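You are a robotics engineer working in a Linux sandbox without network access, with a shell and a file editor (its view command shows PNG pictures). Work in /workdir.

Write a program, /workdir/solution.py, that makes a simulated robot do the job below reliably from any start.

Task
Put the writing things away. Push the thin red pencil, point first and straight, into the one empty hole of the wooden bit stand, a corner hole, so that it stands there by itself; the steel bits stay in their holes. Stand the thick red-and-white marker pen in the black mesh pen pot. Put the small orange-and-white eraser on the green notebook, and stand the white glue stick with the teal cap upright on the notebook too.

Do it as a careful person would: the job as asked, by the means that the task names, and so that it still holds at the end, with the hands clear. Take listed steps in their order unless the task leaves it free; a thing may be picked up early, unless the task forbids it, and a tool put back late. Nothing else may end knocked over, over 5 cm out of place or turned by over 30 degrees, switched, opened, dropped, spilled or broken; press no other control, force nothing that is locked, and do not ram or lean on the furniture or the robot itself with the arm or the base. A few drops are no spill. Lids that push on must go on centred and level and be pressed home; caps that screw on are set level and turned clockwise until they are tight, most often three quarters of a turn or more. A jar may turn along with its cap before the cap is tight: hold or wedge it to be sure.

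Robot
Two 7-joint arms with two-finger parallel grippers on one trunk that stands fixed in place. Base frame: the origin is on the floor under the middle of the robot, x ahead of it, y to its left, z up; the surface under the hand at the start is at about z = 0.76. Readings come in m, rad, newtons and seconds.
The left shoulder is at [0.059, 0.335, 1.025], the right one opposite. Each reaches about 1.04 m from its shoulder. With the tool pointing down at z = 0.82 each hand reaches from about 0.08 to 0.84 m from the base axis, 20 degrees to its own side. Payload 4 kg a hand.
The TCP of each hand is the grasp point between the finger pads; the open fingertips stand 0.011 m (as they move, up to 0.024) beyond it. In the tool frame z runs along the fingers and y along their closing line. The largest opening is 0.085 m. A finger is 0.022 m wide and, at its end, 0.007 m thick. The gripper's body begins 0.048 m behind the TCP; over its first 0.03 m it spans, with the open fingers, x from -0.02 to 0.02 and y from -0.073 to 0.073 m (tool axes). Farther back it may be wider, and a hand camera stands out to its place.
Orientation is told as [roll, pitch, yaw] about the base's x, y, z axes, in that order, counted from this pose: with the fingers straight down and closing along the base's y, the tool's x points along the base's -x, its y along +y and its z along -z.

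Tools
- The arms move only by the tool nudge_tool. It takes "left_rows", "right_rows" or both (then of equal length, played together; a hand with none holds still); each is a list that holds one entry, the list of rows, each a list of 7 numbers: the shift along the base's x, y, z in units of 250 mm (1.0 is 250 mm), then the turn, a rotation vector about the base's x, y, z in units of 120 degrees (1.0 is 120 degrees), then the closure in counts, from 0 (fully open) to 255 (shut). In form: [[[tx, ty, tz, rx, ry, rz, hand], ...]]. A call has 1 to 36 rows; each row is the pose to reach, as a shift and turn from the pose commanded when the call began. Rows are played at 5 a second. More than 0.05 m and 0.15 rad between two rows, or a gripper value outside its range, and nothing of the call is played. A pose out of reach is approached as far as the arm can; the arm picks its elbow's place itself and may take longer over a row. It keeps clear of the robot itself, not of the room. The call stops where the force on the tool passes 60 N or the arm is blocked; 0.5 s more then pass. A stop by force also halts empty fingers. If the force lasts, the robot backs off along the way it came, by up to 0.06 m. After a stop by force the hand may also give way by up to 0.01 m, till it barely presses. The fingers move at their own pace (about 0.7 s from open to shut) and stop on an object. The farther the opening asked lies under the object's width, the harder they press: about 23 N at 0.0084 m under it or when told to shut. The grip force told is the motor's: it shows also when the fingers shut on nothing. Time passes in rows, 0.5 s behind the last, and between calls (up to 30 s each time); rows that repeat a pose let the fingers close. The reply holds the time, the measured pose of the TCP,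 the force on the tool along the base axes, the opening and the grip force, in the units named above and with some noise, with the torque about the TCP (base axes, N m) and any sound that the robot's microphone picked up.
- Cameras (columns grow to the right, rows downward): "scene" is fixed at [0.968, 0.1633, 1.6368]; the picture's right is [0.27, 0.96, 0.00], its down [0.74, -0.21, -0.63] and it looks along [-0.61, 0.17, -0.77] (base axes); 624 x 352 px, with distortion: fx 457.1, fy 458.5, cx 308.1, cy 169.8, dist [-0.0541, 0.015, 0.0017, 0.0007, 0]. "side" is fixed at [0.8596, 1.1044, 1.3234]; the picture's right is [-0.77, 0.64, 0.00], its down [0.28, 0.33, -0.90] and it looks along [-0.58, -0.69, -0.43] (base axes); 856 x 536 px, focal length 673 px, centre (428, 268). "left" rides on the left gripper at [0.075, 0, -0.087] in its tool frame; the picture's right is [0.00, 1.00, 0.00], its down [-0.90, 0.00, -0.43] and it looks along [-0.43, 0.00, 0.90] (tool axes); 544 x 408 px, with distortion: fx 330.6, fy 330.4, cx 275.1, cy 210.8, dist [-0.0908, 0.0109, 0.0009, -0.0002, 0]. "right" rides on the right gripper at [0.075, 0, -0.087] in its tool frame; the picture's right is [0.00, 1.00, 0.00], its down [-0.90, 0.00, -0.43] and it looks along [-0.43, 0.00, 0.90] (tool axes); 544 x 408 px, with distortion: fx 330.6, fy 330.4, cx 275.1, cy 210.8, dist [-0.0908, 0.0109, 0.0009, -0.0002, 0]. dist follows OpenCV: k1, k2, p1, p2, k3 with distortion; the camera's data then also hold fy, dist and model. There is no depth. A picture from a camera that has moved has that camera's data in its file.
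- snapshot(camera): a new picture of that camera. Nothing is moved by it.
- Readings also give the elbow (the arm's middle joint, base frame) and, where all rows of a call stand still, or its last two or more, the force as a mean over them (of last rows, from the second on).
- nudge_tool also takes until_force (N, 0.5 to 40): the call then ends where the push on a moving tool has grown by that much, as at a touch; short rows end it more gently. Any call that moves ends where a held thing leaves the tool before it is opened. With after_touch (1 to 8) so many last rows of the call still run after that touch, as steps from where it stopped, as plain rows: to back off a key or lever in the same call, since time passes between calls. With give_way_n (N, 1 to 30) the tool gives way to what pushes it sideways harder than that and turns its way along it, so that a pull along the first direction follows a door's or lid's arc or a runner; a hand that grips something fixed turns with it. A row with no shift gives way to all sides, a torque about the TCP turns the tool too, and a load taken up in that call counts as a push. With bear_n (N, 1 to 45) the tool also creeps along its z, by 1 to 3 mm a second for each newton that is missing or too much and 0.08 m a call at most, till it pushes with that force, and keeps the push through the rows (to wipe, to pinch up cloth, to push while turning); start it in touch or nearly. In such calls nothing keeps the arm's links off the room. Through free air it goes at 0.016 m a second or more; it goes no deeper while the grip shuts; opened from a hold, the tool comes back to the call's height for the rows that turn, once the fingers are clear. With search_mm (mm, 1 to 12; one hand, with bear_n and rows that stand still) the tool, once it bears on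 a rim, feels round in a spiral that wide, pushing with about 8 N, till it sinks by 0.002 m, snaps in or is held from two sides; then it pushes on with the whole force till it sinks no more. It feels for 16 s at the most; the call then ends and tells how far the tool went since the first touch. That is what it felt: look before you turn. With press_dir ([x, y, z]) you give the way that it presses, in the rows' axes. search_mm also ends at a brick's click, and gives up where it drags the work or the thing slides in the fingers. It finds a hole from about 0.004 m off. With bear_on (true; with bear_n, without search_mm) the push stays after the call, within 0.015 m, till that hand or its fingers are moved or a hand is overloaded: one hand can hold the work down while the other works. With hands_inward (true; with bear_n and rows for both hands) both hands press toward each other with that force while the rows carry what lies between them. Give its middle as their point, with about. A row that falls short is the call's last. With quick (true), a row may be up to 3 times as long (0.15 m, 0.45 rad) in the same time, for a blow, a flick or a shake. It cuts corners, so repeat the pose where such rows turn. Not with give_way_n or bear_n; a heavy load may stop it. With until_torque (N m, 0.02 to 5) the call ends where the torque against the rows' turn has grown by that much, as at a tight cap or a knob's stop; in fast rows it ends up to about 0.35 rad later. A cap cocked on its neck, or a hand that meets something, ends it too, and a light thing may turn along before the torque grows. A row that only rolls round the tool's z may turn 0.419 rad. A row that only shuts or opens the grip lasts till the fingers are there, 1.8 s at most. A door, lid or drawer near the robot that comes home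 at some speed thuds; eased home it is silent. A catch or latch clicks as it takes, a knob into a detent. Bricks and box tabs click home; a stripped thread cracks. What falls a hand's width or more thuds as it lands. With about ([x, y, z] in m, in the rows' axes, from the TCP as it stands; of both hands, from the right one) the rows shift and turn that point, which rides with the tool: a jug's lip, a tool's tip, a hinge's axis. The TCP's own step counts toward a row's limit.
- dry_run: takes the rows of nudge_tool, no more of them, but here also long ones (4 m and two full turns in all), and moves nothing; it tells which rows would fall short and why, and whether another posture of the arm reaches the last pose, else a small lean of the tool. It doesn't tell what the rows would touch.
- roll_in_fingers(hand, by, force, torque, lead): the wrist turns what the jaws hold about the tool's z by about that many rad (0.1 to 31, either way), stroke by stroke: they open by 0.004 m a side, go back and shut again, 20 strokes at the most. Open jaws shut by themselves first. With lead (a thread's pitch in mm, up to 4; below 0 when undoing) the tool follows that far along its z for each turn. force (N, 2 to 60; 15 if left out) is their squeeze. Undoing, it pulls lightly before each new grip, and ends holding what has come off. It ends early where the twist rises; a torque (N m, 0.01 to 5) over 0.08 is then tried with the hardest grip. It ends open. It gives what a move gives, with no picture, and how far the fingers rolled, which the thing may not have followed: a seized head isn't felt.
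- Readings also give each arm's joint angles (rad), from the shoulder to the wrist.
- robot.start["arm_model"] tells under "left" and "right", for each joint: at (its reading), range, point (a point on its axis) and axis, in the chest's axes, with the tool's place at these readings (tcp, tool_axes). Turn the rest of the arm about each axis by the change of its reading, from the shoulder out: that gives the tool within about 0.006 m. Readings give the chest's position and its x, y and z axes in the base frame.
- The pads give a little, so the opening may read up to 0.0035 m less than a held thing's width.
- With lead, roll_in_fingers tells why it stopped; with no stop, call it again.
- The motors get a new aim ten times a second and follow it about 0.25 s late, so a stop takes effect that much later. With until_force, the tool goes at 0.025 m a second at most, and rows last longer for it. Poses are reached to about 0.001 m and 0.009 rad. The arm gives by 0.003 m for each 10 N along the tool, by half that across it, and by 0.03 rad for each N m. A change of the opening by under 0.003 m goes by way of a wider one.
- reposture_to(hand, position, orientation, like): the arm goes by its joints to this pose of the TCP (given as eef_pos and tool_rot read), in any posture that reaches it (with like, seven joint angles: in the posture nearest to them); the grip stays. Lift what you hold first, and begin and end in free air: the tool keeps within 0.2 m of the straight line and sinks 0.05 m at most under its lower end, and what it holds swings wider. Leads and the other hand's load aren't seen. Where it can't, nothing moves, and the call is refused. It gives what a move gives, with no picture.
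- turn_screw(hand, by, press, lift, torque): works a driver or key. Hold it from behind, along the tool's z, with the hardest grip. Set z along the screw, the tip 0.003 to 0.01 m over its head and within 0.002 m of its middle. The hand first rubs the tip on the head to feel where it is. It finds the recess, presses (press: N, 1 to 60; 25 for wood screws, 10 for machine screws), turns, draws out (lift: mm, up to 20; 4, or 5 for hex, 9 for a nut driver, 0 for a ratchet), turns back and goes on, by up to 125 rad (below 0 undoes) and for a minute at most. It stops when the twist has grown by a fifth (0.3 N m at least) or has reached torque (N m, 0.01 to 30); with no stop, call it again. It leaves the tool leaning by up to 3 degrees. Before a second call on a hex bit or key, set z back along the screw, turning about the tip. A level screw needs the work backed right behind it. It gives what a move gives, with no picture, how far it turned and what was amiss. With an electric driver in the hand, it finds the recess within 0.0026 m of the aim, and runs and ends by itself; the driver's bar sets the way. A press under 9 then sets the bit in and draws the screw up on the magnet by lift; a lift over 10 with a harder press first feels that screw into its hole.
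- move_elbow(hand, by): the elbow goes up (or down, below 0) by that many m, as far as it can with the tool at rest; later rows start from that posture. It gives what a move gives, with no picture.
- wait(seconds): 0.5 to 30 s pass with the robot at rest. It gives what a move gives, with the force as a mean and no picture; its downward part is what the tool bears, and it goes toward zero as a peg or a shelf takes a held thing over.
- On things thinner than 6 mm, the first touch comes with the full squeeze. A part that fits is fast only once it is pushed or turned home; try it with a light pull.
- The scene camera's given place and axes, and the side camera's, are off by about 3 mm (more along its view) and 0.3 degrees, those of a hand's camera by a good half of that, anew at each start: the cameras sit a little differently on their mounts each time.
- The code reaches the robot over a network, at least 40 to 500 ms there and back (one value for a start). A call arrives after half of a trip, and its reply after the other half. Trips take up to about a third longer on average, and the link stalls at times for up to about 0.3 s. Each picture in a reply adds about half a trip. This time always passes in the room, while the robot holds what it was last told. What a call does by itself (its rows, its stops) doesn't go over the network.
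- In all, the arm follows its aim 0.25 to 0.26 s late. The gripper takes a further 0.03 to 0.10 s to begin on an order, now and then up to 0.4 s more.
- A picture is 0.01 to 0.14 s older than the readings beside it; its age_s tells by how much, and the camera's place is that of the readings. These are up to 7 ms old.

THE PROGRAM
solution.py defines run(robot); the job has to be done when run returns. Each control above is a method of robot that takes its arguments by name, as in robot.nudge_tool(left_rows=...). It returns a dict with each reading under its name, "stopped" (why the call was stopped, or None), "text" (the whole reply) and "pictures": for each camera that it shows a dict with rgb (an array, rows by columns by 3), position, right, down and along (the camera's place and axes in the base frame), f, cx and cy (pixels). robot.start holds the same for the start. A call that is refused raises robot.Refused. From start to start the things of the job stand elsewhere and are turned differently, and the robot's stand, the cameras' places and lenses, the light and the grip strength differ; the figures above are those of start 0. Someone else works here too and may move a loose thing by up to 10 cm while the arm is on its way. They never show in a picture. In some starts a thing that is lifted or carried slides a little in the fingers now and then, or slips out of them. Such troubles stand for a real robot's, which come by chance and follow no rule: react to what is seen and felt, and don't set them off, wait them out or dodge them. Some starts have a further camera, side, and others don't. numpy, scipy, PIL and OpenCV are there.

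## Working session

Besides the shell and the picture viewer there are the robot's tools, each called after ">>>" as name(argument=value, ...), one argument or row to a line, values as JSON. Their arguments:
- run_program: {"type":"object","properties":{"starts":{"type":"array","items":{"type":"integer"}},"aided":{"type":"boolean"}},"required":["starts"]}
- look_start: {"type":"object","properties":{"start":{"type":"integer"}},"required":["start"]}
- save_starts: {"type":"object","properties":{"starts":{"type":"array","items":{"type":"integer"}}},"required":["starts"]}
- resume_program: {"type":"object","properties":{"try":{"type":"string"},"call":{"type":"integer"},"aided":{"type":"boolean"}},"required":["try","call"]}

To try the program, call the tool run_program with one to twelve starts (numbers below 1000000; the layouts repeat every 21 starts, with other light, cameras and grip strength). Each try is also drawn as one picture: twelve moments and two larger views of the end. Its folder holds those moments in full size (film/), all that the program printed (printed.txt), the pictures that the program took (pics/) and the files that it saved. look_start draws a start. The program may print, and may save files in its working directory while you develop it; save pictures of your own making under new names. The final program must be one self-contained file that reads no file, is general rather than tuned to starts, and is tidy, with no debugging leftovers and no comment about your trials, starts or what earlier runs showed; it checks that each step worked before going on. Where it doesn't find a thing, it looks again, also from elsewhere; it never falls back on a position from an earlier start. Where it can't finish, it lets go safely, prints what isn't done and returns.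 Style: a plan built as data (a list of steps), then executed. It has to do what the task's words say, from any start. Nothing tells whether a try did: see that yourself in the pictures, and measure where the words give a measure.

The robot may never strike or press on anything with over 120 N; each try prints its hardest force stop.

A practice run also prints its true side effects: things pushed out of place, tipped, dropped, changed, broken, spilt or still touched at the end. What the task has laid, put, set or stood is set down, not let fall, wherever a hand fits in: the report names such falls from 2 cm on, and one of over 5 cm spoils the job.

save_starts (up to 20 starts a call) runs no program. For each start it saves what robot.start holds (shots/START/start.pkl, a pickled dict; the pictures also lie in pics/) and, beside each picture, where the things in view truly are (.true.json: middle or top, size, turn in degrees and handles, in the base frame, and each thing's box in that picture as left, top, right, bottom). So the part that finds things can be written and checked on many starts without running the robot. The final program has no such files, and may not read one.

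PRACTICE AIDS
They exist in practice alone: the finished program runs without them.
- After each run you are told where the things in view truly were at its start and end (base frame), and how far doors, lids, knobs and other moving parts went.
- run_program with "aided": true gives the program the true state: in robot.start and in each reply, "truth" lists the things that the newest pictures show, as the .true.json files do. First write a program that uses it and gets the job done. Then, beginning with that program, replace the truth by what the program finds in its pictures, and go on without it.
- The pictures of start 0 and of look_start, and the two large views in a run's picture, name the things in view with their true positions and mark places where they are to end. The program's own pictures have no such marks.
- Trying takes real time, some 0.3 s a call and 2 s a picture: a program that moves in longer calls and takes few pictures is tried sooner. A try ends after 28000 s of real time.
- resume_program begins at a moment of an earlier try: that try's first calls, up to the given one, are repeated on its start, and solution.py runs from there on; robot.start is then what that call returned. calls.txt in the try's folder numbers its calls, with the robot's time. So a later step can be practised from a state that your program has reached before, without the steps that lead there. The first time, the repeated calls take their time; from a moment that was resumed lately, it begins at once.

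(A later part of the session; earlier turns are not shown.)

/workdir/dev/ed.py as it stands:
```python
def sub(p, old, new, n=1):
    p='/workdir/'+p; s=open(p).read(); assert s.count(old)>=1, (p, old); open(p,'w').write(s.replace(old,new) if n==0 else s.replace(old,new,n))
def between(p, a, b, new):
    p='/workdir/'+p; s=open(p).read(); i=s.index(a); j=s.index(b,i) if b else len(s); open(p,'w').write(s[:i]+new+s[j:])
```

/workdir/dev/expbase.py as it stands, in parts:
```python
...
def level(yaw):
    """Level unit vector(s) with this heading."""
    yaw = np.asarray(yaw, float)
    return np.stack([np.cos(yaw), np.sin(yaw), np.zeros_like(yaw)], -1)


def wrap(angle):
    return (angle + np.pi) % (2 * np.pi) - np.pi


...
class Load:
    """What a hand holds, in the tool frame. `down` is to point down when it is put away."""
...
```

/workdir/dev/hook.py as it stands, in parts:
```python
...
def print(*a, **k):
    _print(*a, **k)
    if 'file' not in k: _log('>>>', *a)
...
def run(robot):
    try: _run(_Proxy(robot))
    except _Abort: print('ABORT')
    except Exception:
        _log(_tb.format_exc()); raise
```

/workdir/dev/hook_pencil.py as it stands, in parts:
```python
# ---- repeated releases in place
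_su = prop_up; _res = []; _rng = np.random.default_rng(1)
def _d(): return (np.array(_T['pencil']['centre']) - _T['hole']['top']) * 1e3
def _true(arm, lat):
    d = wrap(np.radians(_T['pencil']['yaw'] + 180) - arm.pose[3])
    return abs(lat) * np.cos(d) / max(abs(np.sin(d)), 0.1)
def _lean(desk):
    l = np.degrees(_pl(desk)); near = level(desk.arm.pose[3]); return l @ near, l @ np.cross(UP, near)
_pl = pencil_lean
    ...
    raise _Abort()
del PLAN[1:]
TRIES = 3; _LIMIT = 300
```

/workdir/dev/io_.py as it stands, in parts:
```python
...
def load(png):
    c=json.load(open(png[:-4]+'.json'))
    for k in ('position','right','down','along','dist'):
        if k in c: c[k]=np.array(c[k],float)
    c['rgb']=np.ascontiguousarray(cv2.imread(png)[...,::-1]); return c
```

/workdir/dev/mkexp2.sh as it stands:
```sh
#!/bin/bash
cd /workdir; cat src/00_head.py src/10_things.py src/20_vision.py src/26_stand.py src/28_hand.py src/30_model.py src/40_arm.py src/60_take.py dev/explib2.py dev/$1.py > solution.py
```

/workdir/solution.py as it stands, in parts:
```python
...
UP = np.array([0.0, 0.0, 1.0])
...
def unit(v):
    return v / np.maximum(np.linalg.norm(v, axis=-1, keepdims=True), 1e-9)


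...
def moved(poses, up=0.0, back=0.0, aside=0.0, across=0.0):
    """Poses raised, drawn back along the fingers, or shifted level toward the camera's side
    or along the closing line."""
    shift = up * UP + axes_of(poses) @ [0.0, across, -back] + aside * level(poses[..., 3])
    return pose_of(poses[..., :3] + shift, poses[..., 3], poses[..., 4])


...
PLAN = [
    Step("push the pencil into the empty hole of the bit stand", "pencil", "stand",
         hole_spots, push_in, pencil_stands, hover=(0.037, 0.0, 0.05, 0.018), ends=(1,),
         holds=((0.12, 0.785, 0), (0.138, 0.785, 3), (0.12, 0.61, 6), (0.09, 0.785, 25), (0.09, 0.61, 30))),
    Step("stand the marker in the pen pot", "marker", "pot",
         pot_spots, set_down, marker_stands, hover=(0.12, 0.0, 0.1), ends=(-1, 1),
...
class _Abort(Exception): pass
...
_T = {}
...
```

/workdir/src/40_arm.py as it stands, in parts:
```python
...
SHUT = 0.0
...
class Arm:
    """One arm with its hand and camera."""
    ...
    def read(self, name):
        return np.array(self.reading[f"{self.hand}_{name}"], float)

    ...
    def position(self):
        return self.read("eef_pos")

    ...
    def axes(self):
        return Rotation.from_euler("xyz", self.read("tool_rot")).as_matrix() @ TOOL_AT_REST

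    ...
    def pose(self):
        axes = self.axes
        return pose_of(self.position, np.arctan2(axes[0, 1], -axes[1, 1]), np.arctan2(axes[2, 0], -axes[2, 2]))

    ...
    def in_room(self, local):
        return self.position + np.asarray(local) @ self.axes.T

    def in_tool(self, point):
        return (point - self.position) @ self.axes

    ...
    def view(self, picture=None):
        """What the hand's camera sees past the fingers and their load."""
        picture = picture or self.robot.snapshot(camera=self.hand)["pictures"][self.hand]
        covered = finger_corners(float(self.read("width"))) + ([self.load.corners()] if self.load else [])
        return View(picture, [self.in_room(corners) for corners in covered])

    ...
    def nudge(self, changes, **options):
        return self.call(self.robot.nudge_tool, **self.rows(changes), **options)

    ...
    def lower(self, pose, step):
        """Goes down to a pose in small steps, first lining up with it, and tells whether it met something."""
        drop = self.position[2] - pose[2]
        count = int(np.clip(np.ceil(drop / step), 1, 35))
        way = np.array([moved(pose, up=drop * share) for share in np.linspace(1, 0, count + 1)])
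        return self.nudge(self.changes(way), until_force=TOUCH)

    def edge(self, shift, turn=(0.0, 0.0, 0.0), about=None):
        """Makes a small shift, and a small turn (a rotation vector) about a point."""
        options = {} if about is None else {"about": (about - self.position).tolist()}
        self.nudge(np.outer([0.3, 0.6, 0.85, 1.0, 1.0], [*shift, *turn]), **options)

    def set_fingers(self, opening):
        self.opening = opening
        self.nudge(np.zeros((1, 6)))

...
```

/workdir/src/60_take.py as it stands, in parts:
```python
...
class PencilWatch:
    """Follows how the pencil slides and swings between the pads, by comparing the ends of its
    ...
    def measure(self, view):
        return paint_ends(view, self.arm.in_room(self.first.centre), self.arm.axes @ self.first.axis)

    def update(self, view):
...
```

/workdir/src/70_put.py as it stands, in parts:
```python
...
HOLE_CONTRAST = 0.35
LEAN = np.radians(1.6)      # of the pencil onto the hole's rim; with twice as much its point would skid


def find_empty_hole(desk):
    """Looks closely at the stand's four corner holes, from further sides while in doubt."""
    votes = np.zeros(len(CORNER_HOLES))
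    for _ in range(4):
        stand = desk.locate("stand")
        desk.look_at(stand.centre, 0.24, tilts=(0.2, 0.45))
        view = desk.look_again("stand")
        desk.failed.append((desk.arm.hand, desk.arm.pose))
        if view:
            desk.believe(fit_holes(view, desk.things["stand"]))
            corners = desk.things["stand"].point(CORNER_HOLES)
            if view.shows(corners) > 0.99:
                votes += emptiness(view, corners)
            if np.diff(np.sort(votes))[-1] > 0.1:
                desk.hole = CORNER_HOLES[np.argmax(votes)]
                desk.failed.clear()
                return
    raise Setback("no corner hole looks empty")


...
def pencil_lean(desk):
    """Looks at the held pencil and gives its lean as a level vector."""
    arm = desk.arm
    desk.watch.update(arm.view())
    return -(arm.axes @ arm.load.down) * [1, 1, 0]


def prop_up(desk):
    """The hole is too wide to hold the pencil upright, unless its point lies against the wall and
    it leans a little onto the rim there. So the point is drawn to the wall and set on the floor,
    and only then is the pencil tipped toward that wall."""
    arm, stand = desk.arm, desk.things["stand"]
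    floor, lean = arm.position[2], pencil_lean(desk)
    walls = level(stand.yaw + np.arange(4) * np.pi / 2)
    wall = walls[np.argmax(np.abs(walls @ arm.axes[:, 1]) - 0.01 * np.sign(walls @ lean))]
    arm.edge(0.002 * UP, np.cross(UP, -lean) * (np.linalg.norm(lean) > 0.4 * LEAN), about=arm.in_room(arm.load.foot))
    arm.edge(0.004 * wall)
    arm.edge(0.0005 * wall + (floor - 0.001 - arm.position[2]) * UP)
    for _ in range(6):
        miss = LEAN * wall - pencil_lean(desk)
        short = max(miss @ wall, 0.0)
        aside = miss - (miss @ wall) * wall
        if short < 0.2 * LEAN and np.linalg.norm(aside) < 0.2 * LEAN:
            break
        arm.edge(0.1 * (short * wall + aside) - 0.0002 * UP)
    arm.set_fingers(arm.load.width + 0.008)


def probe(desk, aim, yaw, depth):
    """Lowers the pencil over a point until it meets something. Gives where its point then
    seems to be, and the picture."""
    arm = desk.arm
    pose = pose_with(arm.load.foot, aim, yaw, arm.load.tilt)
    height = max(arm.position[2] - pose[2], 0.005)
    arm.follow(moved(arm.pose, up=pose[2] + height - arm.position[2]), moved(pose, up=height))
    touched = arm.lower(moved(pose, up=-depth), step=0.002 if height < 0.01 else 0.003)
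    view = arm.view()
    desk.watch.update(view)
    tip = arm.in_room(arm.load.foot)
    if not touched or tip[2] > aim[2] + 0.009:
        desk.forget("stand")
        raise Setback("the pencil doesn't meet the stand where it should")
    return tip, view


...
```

View /tmp/a.png

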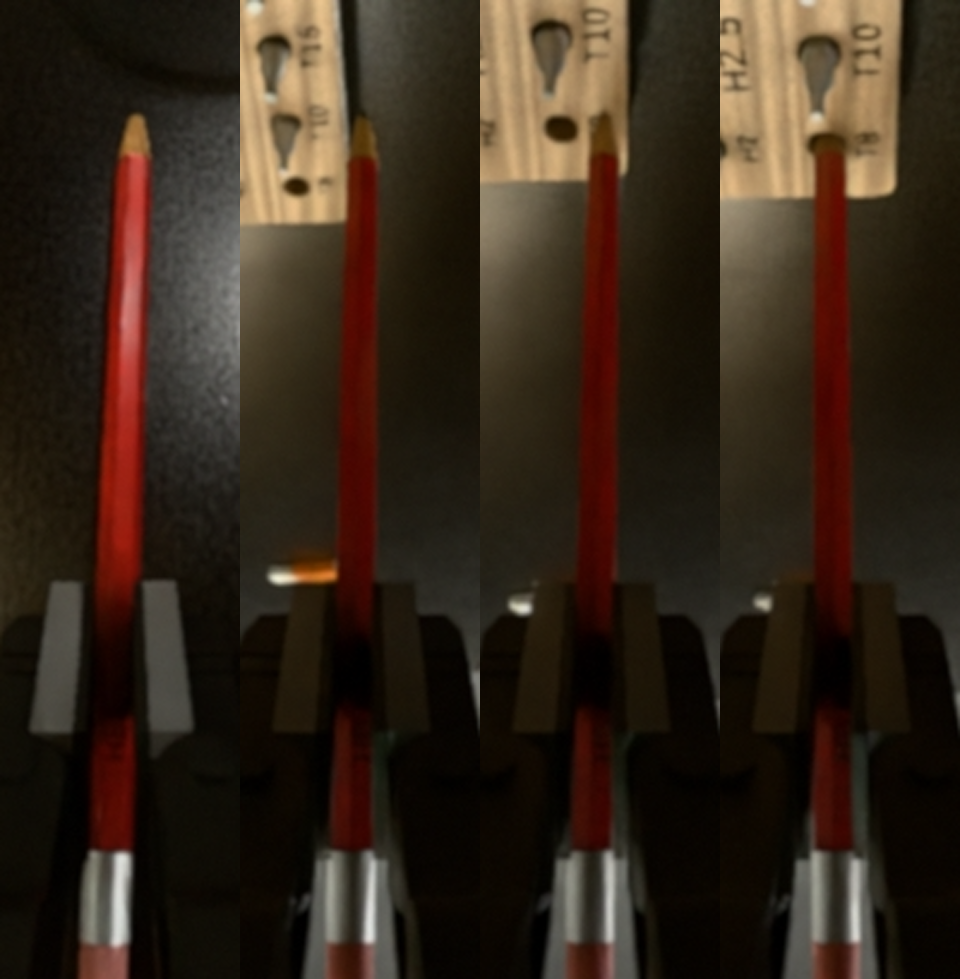

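```bash
cd /workdir && cat > dev/evalx.py <<'E'
import pickle,glob,sys,cv2,numpy as np
sys.path.insert(0,'/workdir/dev'); import importlib.util, subprocess
subprocess.run('cat /workdir/src/*.py > /tmp/sol_eval.py',shell=True); sys.path.insert(0,'/tmp'); import sol_eval as S
def view_of(v):
    p=dict(v['picture']); p['rgb']=cv2.imdecode(p['rgb'],1); return p
def arm_of(v):
    a=S.Arm.__new__(S.Arm); a.hand=v['camera']; a.reading=v['reading']; a.load=v['load'] and S.Load(**v['load']); return a
if __name__=='__main__':
  for d in sorted(sum((glob.glob('/workdir/runs/'+r+'*') for r in sys.argv[1:]),[])):
    w=None; out=''
    for f in sorted(glob.glob(d+'/v*.pkl')):
        v=pickle.load(open(f,'rb'))
        if not v['load'] or v['camera'] not in ('left','right') or v['load']['name']!='pencil': w=None; continue
        a=arm_of(v); view=a.view(view_of(v)); t=v['truth']['pencil']
        if w is None:
            w=S.PencilWatch.__new__(S.PencilWatch); w.arm=a; w.first=a.load; m=w.measure(view); w.along=m[0]
            out=f"{d[-11:]} ref tilt {t['tilt']} z{t['foot_top_z']} w{a.read('width')} f{a.read('force')[2]} tcpz {a.position[2]:.4f} ends {np.round(m[0]*1e3,1)} sway {np.degrees(np.diff(m[1])[0]/.136):.1f}:"; continue
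        if a.read('width')>0.0095: print(out); break
        w.arm=a; w.update(view); l=np.degrees(-(a.axes@a.load.down)); near=S.level(a.pose[3]); side=np.cross(S.UP,near)
        dd=S.wrap(np.radians(t['yaw']+180)-a.pose[3]); m=w.measure(view)[0]-w.along
        out+=f" ({m[0]*1e3:.1f},{m[1]*1e3:.1f})"
        if abs(l@side)>0.8 and abs(np.sin(dd))>0.6: out+=f"E{abs(l@side)*np.cos(dd)/abs(np.sin(dd))-l@near:+.2f}w{a.read('width')*1e3:.1f}"
E
python3 dev/evalx.py 029 031
```

```text
029_start10 ref tilt 3 z[0.76, 0.768] w0.0078 f2.3 tcpz 0.7849 ends [-63.2  74.7] sway 1.9: (-0.0,-0.7) (0.1,0.5) (0.2,1.8) (-0.2,1.5) (-0.1,1.3)E-0.01w6.5
/029_start3 ref tilt 1 z[0.76, 0.768] w0.0075 f2.0 tcpz 0.7846 ends [-61.9  73.3] sway 1.2: (-0.7,-0.5) (-0.3,0.3)E+0.15w7.5 (-0.4,0.7)E+0.05w7.5 (-0.4,1.0)E+0.18w7.3 (-0.4,0.7)E-0.28w6.7
029_start33 ref tilt 3 z[0.76, 0.768] w0.0076 f2.1 tcpz 0.7849 ends [-62.3  74.9] sway 1.8: (0.5,0.7)E+0.20w7.6 (0.4,0.5)E+0.03w7.6 (0.3,0.8)E+0.14w7.4 (0.4,1.1)E+0.30w7.4 (0.5,1.4)E+0.33w7.4
/029_start5 ref tilt 1 z[0.76, 0.768] w0.008 f2.9 tcpz 0.7849 ends [-61.6  74.1] sway 1.3: (0.4,1.5)E+0.66w6.8 (0.5,2.1)E+0.51w6.8 (9.4,11.6) (9.5,12.0) (9.5,12.0)E+0.41w6.9
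031_start10 ref tilt 1 z[0.76, 0.768] w0.0076 f1.4 tcpz 0.7849 ends [-63.1  74.8] sway 2.2: (0.1,-1.7)E-1.13w6.2 (0.0,-0.7) (-0.1,-0.4) (-0.1,-0.3) (0.2,-0.1)E-0.82w6.2 (0.1,0.1)E-0.78w7.0
/031_start3 ref tilt 2 z[0.76, 0.768] w0.0076 f1.9 tcpz 0.7850 ends [-61.8  73.4] sway 1.9: (0.3,0.6)E+0.16w7.6 (-0.2,0.7)E+0.40w7.6 (0.1,2.2)E-0.06w6.6 (0.1,2.3)E+0.01w6.6 (0.2,1.6)E+0.17w6.6 (-0.1,1.1)E+0.12w6.6
031_start33 ref tilt 2 z[0.76, 0.768] w0.0077 f2.3 tcpz 0.7848 ends [-63.4  73.6] sway 0.5: (1.0,1.4) (0.7,1.1) (1.1,1.8) (1.1,1.8) (0.9,2.7)E+0.28w7.5 (0.8,2.1)E+0.35w7.5 (0.7,1.5)E+0.18w7.5
/031_start5 ref tilt 37 z[0.758, 0.77] w0.0073 f2.2 tcpz 0.7847 ends [-62.7  73.1] sway 0.4: (0.3,0.6) (0.4,1.2) (0.3,2.3) (0.3,2.2) (0.5,3.4) (0.2,1.1)E+0.70w6.9
```

```bash
cd /workdir && python3 - <<'E'
import sys; sys.path.insert(0,'dev')
from ed import *
between('src/70_put.py','def prop_up(desk):','def probe(','''def prop_up(desk):
    """The hole is too wide to hold the pencil upright, unless its point lies against the wall and
    it leans a little onto the rim there. So the point is drawn to the wall, toward the hand and
    to one side, and set on the floor; only then is the pencil tipped that way."""
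    arm, stand = desk.arm, desk.things["stand"]
    floor, lean = arm.position[2], pencil_lean(desk)
    near = level(stand.yaw + np.round((arm.pose[3] - stand.yaw) / (np.pi / 2)) * np.pi / 2)
    side = np.cross(UP, near)
    ways = np.array([near, np.copysign(1.0, lean @ side) * side])
    arm.edge(0.003 * UP, np.cross(UP, FIRST_LEAN @ ways - lean), about=arm.in_room(arm.load.foot))
    stages = np.array([[0.0, 0.0, 0.0], [0.003, 0.0, 0.0], [0.004, 0.003, 0.25], [0.005, 0.004, 1.0]])
    stages = stages @ np.vstack([ways, (floor - 0.001 - arm.position[2]) * UP])
    arm.shift(*stages[1:])
    for _ in range(6):
        miss = LAST_LEAN - ways @ pencil_lean(desk)
        miss[1] = max(miss[1], 0.0)
        if np.abs(miss).max() < np.radians(0.33):
            break
        arm.shift(0.1 * miss @ ways - 0.0002 * UP)
    arm.set_fingers(arm.load.width + 0.008)


''')
between('src/70_put.py','LEAN = np.radians(1.6)','\n\n\ndef find_empty','''# The pencil's lean toward the hand and to the side, before and after it is propped on the hole's rim.
FIRST_LEAN, LAST_LEAN = np.radians([-1.2, 0.3]), np.radians([0.5, 1.6])''')
sub('src/40_arm.py','''    def set_fingers(self, opening):''','''    def shift(self, *shifts):
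        """Goes slowly through these small shifts from where it is."""
        corners = np.vstack([np.zeros(3), *shifts])
        way = np.vstack([*(np.linspace(a, b, 4)[1:] for a, b in zip(corners, corners[1:])), corners[-1]])
        self.nudge(np.hstack([way, np.zeros_like(way)]))

    def set_fingers(self, opening):''')
between('dev/hook_pencil.py','def prop_up(desk):','del PLAN','''def prop_up(desk):
    arm = desk.arm; w = arm.load.width; out = [f"yaw {np.degrees(arm.pose[3]) - _T['stand']['yaw']:.0f}"]
    try:
      for k in range(8):
        near = level(arm.pose[3]); side = np.cross(UP, near); desk.things['stand'] = replace(desk.things['stand'], axis=level(np.radians(_T['stand']['yaw'])))
        _res.clear(); _su(desk); l, f = _res[-1]
        s = f"{_res[1][0]@side:.1f}/{_res[1][0]@near:.1f} n{len(_res)-2} {l@side:.1f}/{l@near:.1f}[{_true(arm, l@side):.1f}]f{f:.0f}"
        try: arm.nudge(np.zeros((5, 6))); lat = _lean(desk)[1]
        except Setback: lat = 9
        fell = np.linalg.norm(_d()[:2]) > 12; inp = _true(arm, lat)
        s += f">{lat:.1f}[{inp:.1f}]" + (f" FELL({_d()@near:.0f},{_d()@side:.0f})" if fell else " PAD" if abs(lat) > 3.3 or abs(inp) > 3.3 else "")
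        out.append(s)
        if fell:
            if not (8 < _d() @ near < 36 and _d()[2] > 70): break
            arm.set_fingers(w + 0.016); arm.view(); up = unit(_d() + near * 1.3); hole = np.array(_T['hole']['top']); lean = up * [1, 1, 0]
            turn = np.cross(UP, lean); turn = unit(turn) * np.arcsin(np.linalg.norm(lean)); n = np.linspace(0, 1, 9)[1:]
            arm.nudge(np.outer(n, [*(-0.002 * near), *turn]), about=(hole - arm.position).tolist()); arm.set_fingers(SHUT)
            arm.nudge(np.outer(n, [*(0.002 * UP + 0.001 * near), *-turn]), about=(hole - arm.position).tolist())
            arm.lower(moved(arm.pose, up=-0.006), step=0.002); arm.view()
            lat, inp = np.degrees(_d() @ side / 86), np.degrees(_d() @ near / 86)
        else:
            arm.set_fingers(SHUT); lat = _lean(desk)[1]; inp = _true(arm, lat) + _rng.choice([-0.8, -0.4, 0.4, 0.8])
        up = unit(UP + np.radians(lat * side + inp * near)); d = -up @ arm.axes
        tip = np.array(_T['hole']['top']); tip[2] = arm.in_room(arm.load.foot)[2]
        arm.load = Load('pencil', arm.in_tool(tip + 0.086 * up) * [1, 0, 1], d * [1, 0, 1], d * [1, 0, 1], w); desk.watch = PencilWatch(arm); desk.watch.update(arm.view())
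        arm.edge(0.003 * UP); arm.edge(-np.sign(lat) * 0.002 * side - 0.001 * near); l = _pl(desk)
        arm.edge(-np.sign(lat) * _rng.uniform(0, 0.002) * side - _rng.uniform(0, 0.0015) * near, np.cross(UP, -l - np.sign(lat) * 0.003 * side), about=arm.in_room(arm.load.foot))
        arm.lower(moved(arm.pose, up=-0.006), step=0.002)
    finally: print(' | '.join(out))
    raise _Abort()
''')
sub('dev/hook_pencil.py','_rng = np.random.default_rng(1)','_rng = np.random.default_rng()')
E
dev/build.sh dev && cat dev/hook_pencil.py >> solution.py
```

```text
1665 solution.py
```

>>> run_program(
  starts=[0,2,10,30],
  aided=true,
)

```text
start 0: the program ran to its end; ended at 181 s after 174 calls; force stops 0; side effects: pencil is still touched; picture: runs/032_start0/film.png
truly, at the start (base frame, m): pencil middle [0.32, 0.35, 0.764], turned -90.0 degrees; stand hole for the size eight star bit top [0.407, 0.428, 0.77], turned -90.0 degrees; marker pen middle [0.32, 0.55, 0.769], turned -90.0 degrees; pen pot middle [0.39, 0.243, 0.809], turned 107.0 degrees; eraser middle [0.33, 0.765, 0.766], turned -62.0 degrees; notebook middle [0.55, 0.592, 0.766], turned 88.0 degrees; glue stick middle [0.436, 0.132, 0.808], turned 0.0 degrees; two millimetre hex bit middle [0.433, 0.428, 0.783], turned 0.0 degrees; size ten star bit middle [0.407, 0.404, 0.783], turned 0.0 degrees; two and a half millimetre hex bit middle [0.433, 0.404, 0.783], turned 0.0 degrees; size fifteen star bit middle [0.407, 0.38, 0.783], turned 0.0 degrees; three millimetre hex bit middle [0.433, 0.38, 0.783], turned 0.0 degrees; size twenty star bit middle [0.407, 0.356, 0.783], turned 0.0 degrees; bit stand middle [0.42, 0.38, 0.769], turned -90.0 degrees; four millimetre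 hex bit middle [0.433, 0.356, 0.783], turned 0.0 degrees; small cross bit middle [0.407, 0.332, 0.783], turned 0.0 degrees
truly, at the end (base frame, m): pencil middle [0.404, 0.436, 0.856], turned 122.0 degrees; stand hole for the size eight star bit top [0.404, 0.437, 0.77], turned -90.0 degrees; marker pen middle [0.32, 0.55, 0.769], turned -90.0 degrees; pen pot middle [0.39, 0.243, 0.809], turned 107.0 degrees; eraser middle [0.33, 0.765, 0.766], turned -62.0 degrees; notebook middle [0.55, 0.592, 0.766], turned 88.0 degrees; glue stick middle [0.436, 0.132, 0.808], turned 0.0 degrees; two millimetre hex bit middle [0.431, 0.437, 0.783], turned 1.0 degrees; size ten star bit middle [0.405, 0.412, 0.783], turned 3.0 degrees; two and a half millimetre hex bit middle [0.431, 0.412, 0.783], turned 19.0 degrees; size fifteen star bit middle [0.405, 0.388, 0.783], turned 3.0 degrees; three millimetre hex bit middle [0.431, 0.388, 0.783], turned 2.0 degrees; bit stand middle [0.418, 0.389, 0.769], turned -90.0 degrees; size twenty star bit middle [0.405, 0.364, 0.783], turned 3.0 degrees; four millimetre hex bit middle [0.431, 0.364, 0.783], turned 2.0 degrees; small cross bit middle [0.406, 0.34, 0.783], turned 2.0 degrees
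yaw 177 | -2.1/1.3 n1 -2.2/0.8[0.8]f5>-2.2[0.8] | 1.8/0.6 n0 1.8/0.6[-0.4]f3>1.9[-0.3] | -0.8/0.7 n2 -1.6/0.7[1.8]f6>-1.6[2.3] | 1.1/-0.4 n2 1.5/0.5[0.7]f3>2.0[0.9] | -1.1/-0.4 n1 -1.9/0.8[1.7]f7>-2.0[2.0] | 0.9/-0.2 n1 1.3/0.2[-0.5]f3>1.7[-0.4] | -0.9/-0.3 n1 -1.8/0.7[1.1]f3>-2.1[1.4] | -0.5/-0.4 n2 -1.9/0.6[-0.8]f6>-1.9[-0.8]
ABORT

start 2: the program ran to its end; ended at 140 s after 117 calls; force stops 0; side effects: none; picture: runs/032_start2/film.png
truly, at the start (base frame, m): pencil middle [0.544, 0.092, 0.764], turned -135.0 degrees; stand hole for the size eight star bit top [0.661, 0.086, 0.77], turned -135.0 degrees; marker pen middle [0.686, 0.233, 0.769], turned -135.0 degrees; pen pot middle [0.321, -0.083, 0.809], turned 14.0 degrees; eraser middle [0.808, 0.434, 0.766], turned 93.0 degrees; notebook middle [0.859, 0.159, 0.766], turned 45.0 degrees; glue stick middle [0.431, -0.052, 0.808], turned -30.0 degrees; small cross bit middle [0.593, 0.018, 0.783], turned -45.0 degrees; narrow flat bit middle [0.612, -0.001, 0.783], turned -45.0 degrees; size twenty star bit middle [0.61, 0.035, 0.783], turned -45.0 degrees; four millimetre hex bit middle [0.629, 0.016, 0.783], turned -45.0 degrees; left slotted screw middle [0.615, -0.207, 0.777], turned -129.0 degrees; right slotted screw middle [0.6, -0.226, 0.777], turned -129.0 degrees; right cross screw middle [0.63, -0.189, 0.777], turned -129.0 degrees; size fifteen star bit middle [0.627, 0.052, 0.783], turned -45.0 degrees; left cross screw middle [0.645, -0.17, 0.777], turned -129.0 degrees
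truly, at the end (base frame, m): pencil middle [0.652, 0.115, 0.85], turned -72.0 degrees; stand hole for the size eight star bit top [0.661, 0.086, 0.77], turned -135.0 degrees; marker pen middle [0.686, 0.233, 0.769], turned -135.0 degrees; pen pot middle [0.321, -0.083, 0.809], turned 14.0 degrees; eraser middle [0.808, 0.434, 0.766], turned 93.0 degrees; notebook middle [0.859, 0.159, 0.766], turned 45.0 degrees; glue stick middle [0.431, -0.052, 0.808], turned -30.0 degrees; right lamp switch middle [0.606, -0.911, 1.124], turned to 9.0 degrees (shut -9.0, open 9.0); ring light switch middle [0.646, -0.872, 1.124], turned to 9.0 degrees (shut -9.0, open 9.0)
truly, parts that move: right lamp switch turns from -9 (shut) to 9 (open) degrees: 9 at the start, 9 to 9 on the way, 9 at the end; ring light switch turns from -9 (shut) to 9 (open) degrees: 9 at the start, 9 to 9 on the way, 9 at the end
  the left arm fell short of its goal
yaw 272 | -1.6/0.9 n2 -2.1/0.5[4.0]f2>-2.9[22.1] FELL(26,-4)
  the pencil slipped out of the fingers
  the pencil doesn't stay where it was seen
NOT DONE: push the pencil into the empty hole of the bit stand

start 10: the program ran to its end; ended at 268 s after 246 calls; force stops 0; side effects: bit stand was pushed out of place; pencil is still touched; picture: runs/032_start10/film.png
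truly, at the start (base frame, m): pencil middle [0.52, -0.15, 0.764], turned -90.0 degrees; stand hole for the size eight star bit top [0.607, -0.072, 0.77], turned -90.0 degrees; marker pen middle [0.52, 0.05, 0.769], turned -90.0 degrees; pen pot middle [0.476, -0.353, 0.809], turned -156.0 degrees; eraser middle [0.654, 0.412, 0.766], turned 15.0 degrees; notebook middle [0.797, 0.076, 0.766], turned 80.0 degrees; glue stick middle [0.519, -0.44, 0.808], turned 6.0 degrees; small cross bit middle [0.607, -0.168, 0.783], turned 0.0 degrees; size twenty star bit middle [0.607, -0.144, 0.783], turned 0.0 degrees; size fifteen star bit middle [0.607, -0.12, 0.783], turned 0.0 degrees; size ten star bit middle [0.607, -0.096, 0.783], turned 0.0 degrees; four millimetre hex bit middle [0.633, -0.144, 0.783], turned 0.0 degrees; narrow flat bit middle [0.633, -0.168, 0.783], turned 0.0 degrees; three millimetre hex bit middle [0.633, -0.12, 0.783], turned 0.0 degrees; bit stand middle [0.62, -0.12, 0.769], turned -90.0 degrees; two and a half millimetre hex bit middle [0.633, -0.096, 0.783], turned 0.0 degrees
truly, at the end (base frame, m): pencil middle [0.596, -0.137, 0.856], turned 56.0 degrees; stand hole for the size eight star bit top [0.598, -0.137, 0.77], turned -80.0 degrees; marker pen middle [0.52, 0.05, 0.769], turned -90.0 degrees; pen pot middle [0.476, -0.353, 0.809], turned -156.0 degrees; eraser middle [0.654, 0.412, 0.766], turned 15.0 degrees; notebook middle [0.797, 0.076, 0.766], turned 80.0 degrees; glue stick middle [0.519, -0.44, 0.808], turned 6.0 degrees; size ten star bit middle [0.602, -0.16, 0.783], turned 13.0 degrees; two and a half millimetre hex bit middle [0.628, -0.156, 0.783], turned 13.0 degrees; two millimetre hex bit middle [0.624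, -0.132, 0.783], turned 13.0 degrees; size fifteen star bit middle [0.606, -0.184, 0.783], turned 13.0 degrees; three millimetre hex bit middle [0.632, -0.18, 0.783], turned 13.0 degrees; size twenty star bit middle [0.61, -0.208, 0.783], turned 11.0 degrees; bit stand middle [0.619, -0.182, 0.769], turned -80.0 degrees; small cross bit middle [0.615, -0.232, 0.783], turned 13.0 degrees; flat screwdriver middle [0.809, -0.135, 0.771], turned -2.0 degrees
  the pencil slipped out of the fingers
  and the right arm was stopped on its way
  the pencil slipped out of the fingers
  and the right arm was stopped on its way
yaw -2 | 0.9/-0.3 n1 1.5/0.5[0.3]f3>1.3[0.5] | 1.4/1.2 n2 1.8/0.8[0.9]f4>1.9[2.0] | 0.1/-0.5 n3 1.6/0.6[1.3]f3>4.2[3.6] PAD | 0.0/-0.9 n5 0.8/-0.2[-0.1]f4>1.1[0.6] | -0.2/-0.8 n5 -1.0/-0.3[0.5]f5>-1.2[0.8] | -0.0/-1.0 n5 -0.6/-0.5[-0.8]f3>1.3[0.0] | -0.2/-1.2 n5 -0.8/-0.1[-0.6]f4>-1.2[-0.3] | 0.2/-1.0 n5 0.9/-0.6[-0.8]f5>1.1[-0.7]
ABORT

start 30: the program ran to its end; ended at 231 s after 234 calls; force stops 0; side effects: none; picture: runs/032_start30/film.png
truly, at the start (base frame, m): pencil middle [0.544, 0.092, 0.764], turned -135.0 degrees; stand hole for the size eight star bit top [0.661, 0.086, 0.77], turned -135.0 degrees; marker pen middle [0.686, 0.233, 0.769], turned -135.0 degrees; pen pot middle [0.312, -0.093, 0.809], turned 24.0 degrees; eraser middle [0.792, 0.348, 0.766], turned -107.0 degrees; notebook middle [0.897, 0.198, 0.766], turned -125.0 degrees; glue stick middle [0.487, -0.127, 0.808], turned -2.0 degrees; screw test block middle [0.622, -0.198, 0.77], turned -129.0 degrees; small cross bit middle [0.593, 0.018, 0.783], turned -45.0 degrees; narrow flat bit middle [0.612, -0.001, 0.783], turned -45.0 degrees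; size twenty star bit middle [0.61, 0.035, 0.783], turned -45.0 degrees; four millimetre hex bit middle [0.629, 0.016, 0.783], turned -45.0 degrees; size fifteen star bit middle [0.627, 0.052, 0.783], turned -45.0 degrees; three millimetre hex bit middle [0.646, 0.033, 0.783], turned -45.0 degrees; size ten star bit middle [0.644, 0.069, 0.783], turned -45.0 degrees; magnetic bit handle middle [0.713, -0.127, 0.771], turned -44.0 degrees
truly, at the end (base frame, m): pencil middle [0.648, 0.061, 0.851], turned 67.0 degrees; stand hole for the size eight star bit top [0.658, 0.087, 0.77], turned -133.0 degrees; marker pen middle [0.686, 0.233, 0.769], turned -135.0 degrees; pen pot middle [0.312, -0.093, 0.809], turned 24.0 degrees; eraser middle [0.792, 0.348, 0.766], turned -107.0 degrees; notebook middle [0.897, 0.198, 0.766], turned -125.0 degrees; glue stick middle [0.487, -0.127, 0.808], turned -2.0 degrees
yaw 1 | 1.4/0.8 n1 1.6/0.8[0.5]f5>1.7[0.6] | 1.1/1.0 n2 1.5/0.7[1.1]f3>3.4[26.1] FELL(25,4) | -1.1/0.3 n1 -1.4/0.7[1.2]f3>-1.5[1.3] | 1.9/0.8 n0 1.9/0.8[0.7]f2>2.0[0.8] | -2.0/1.0 n2 -1.6/0.7[1.6]f1>-2.9[22.6] FELL(26,-4)
  the pencil slipped out of the fingers
  the pencil doesn't stay where it was seen
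  the pencil doesn't stay where it was seen
NOT DONE: push the pencil into the empty hole of the bit stand
```

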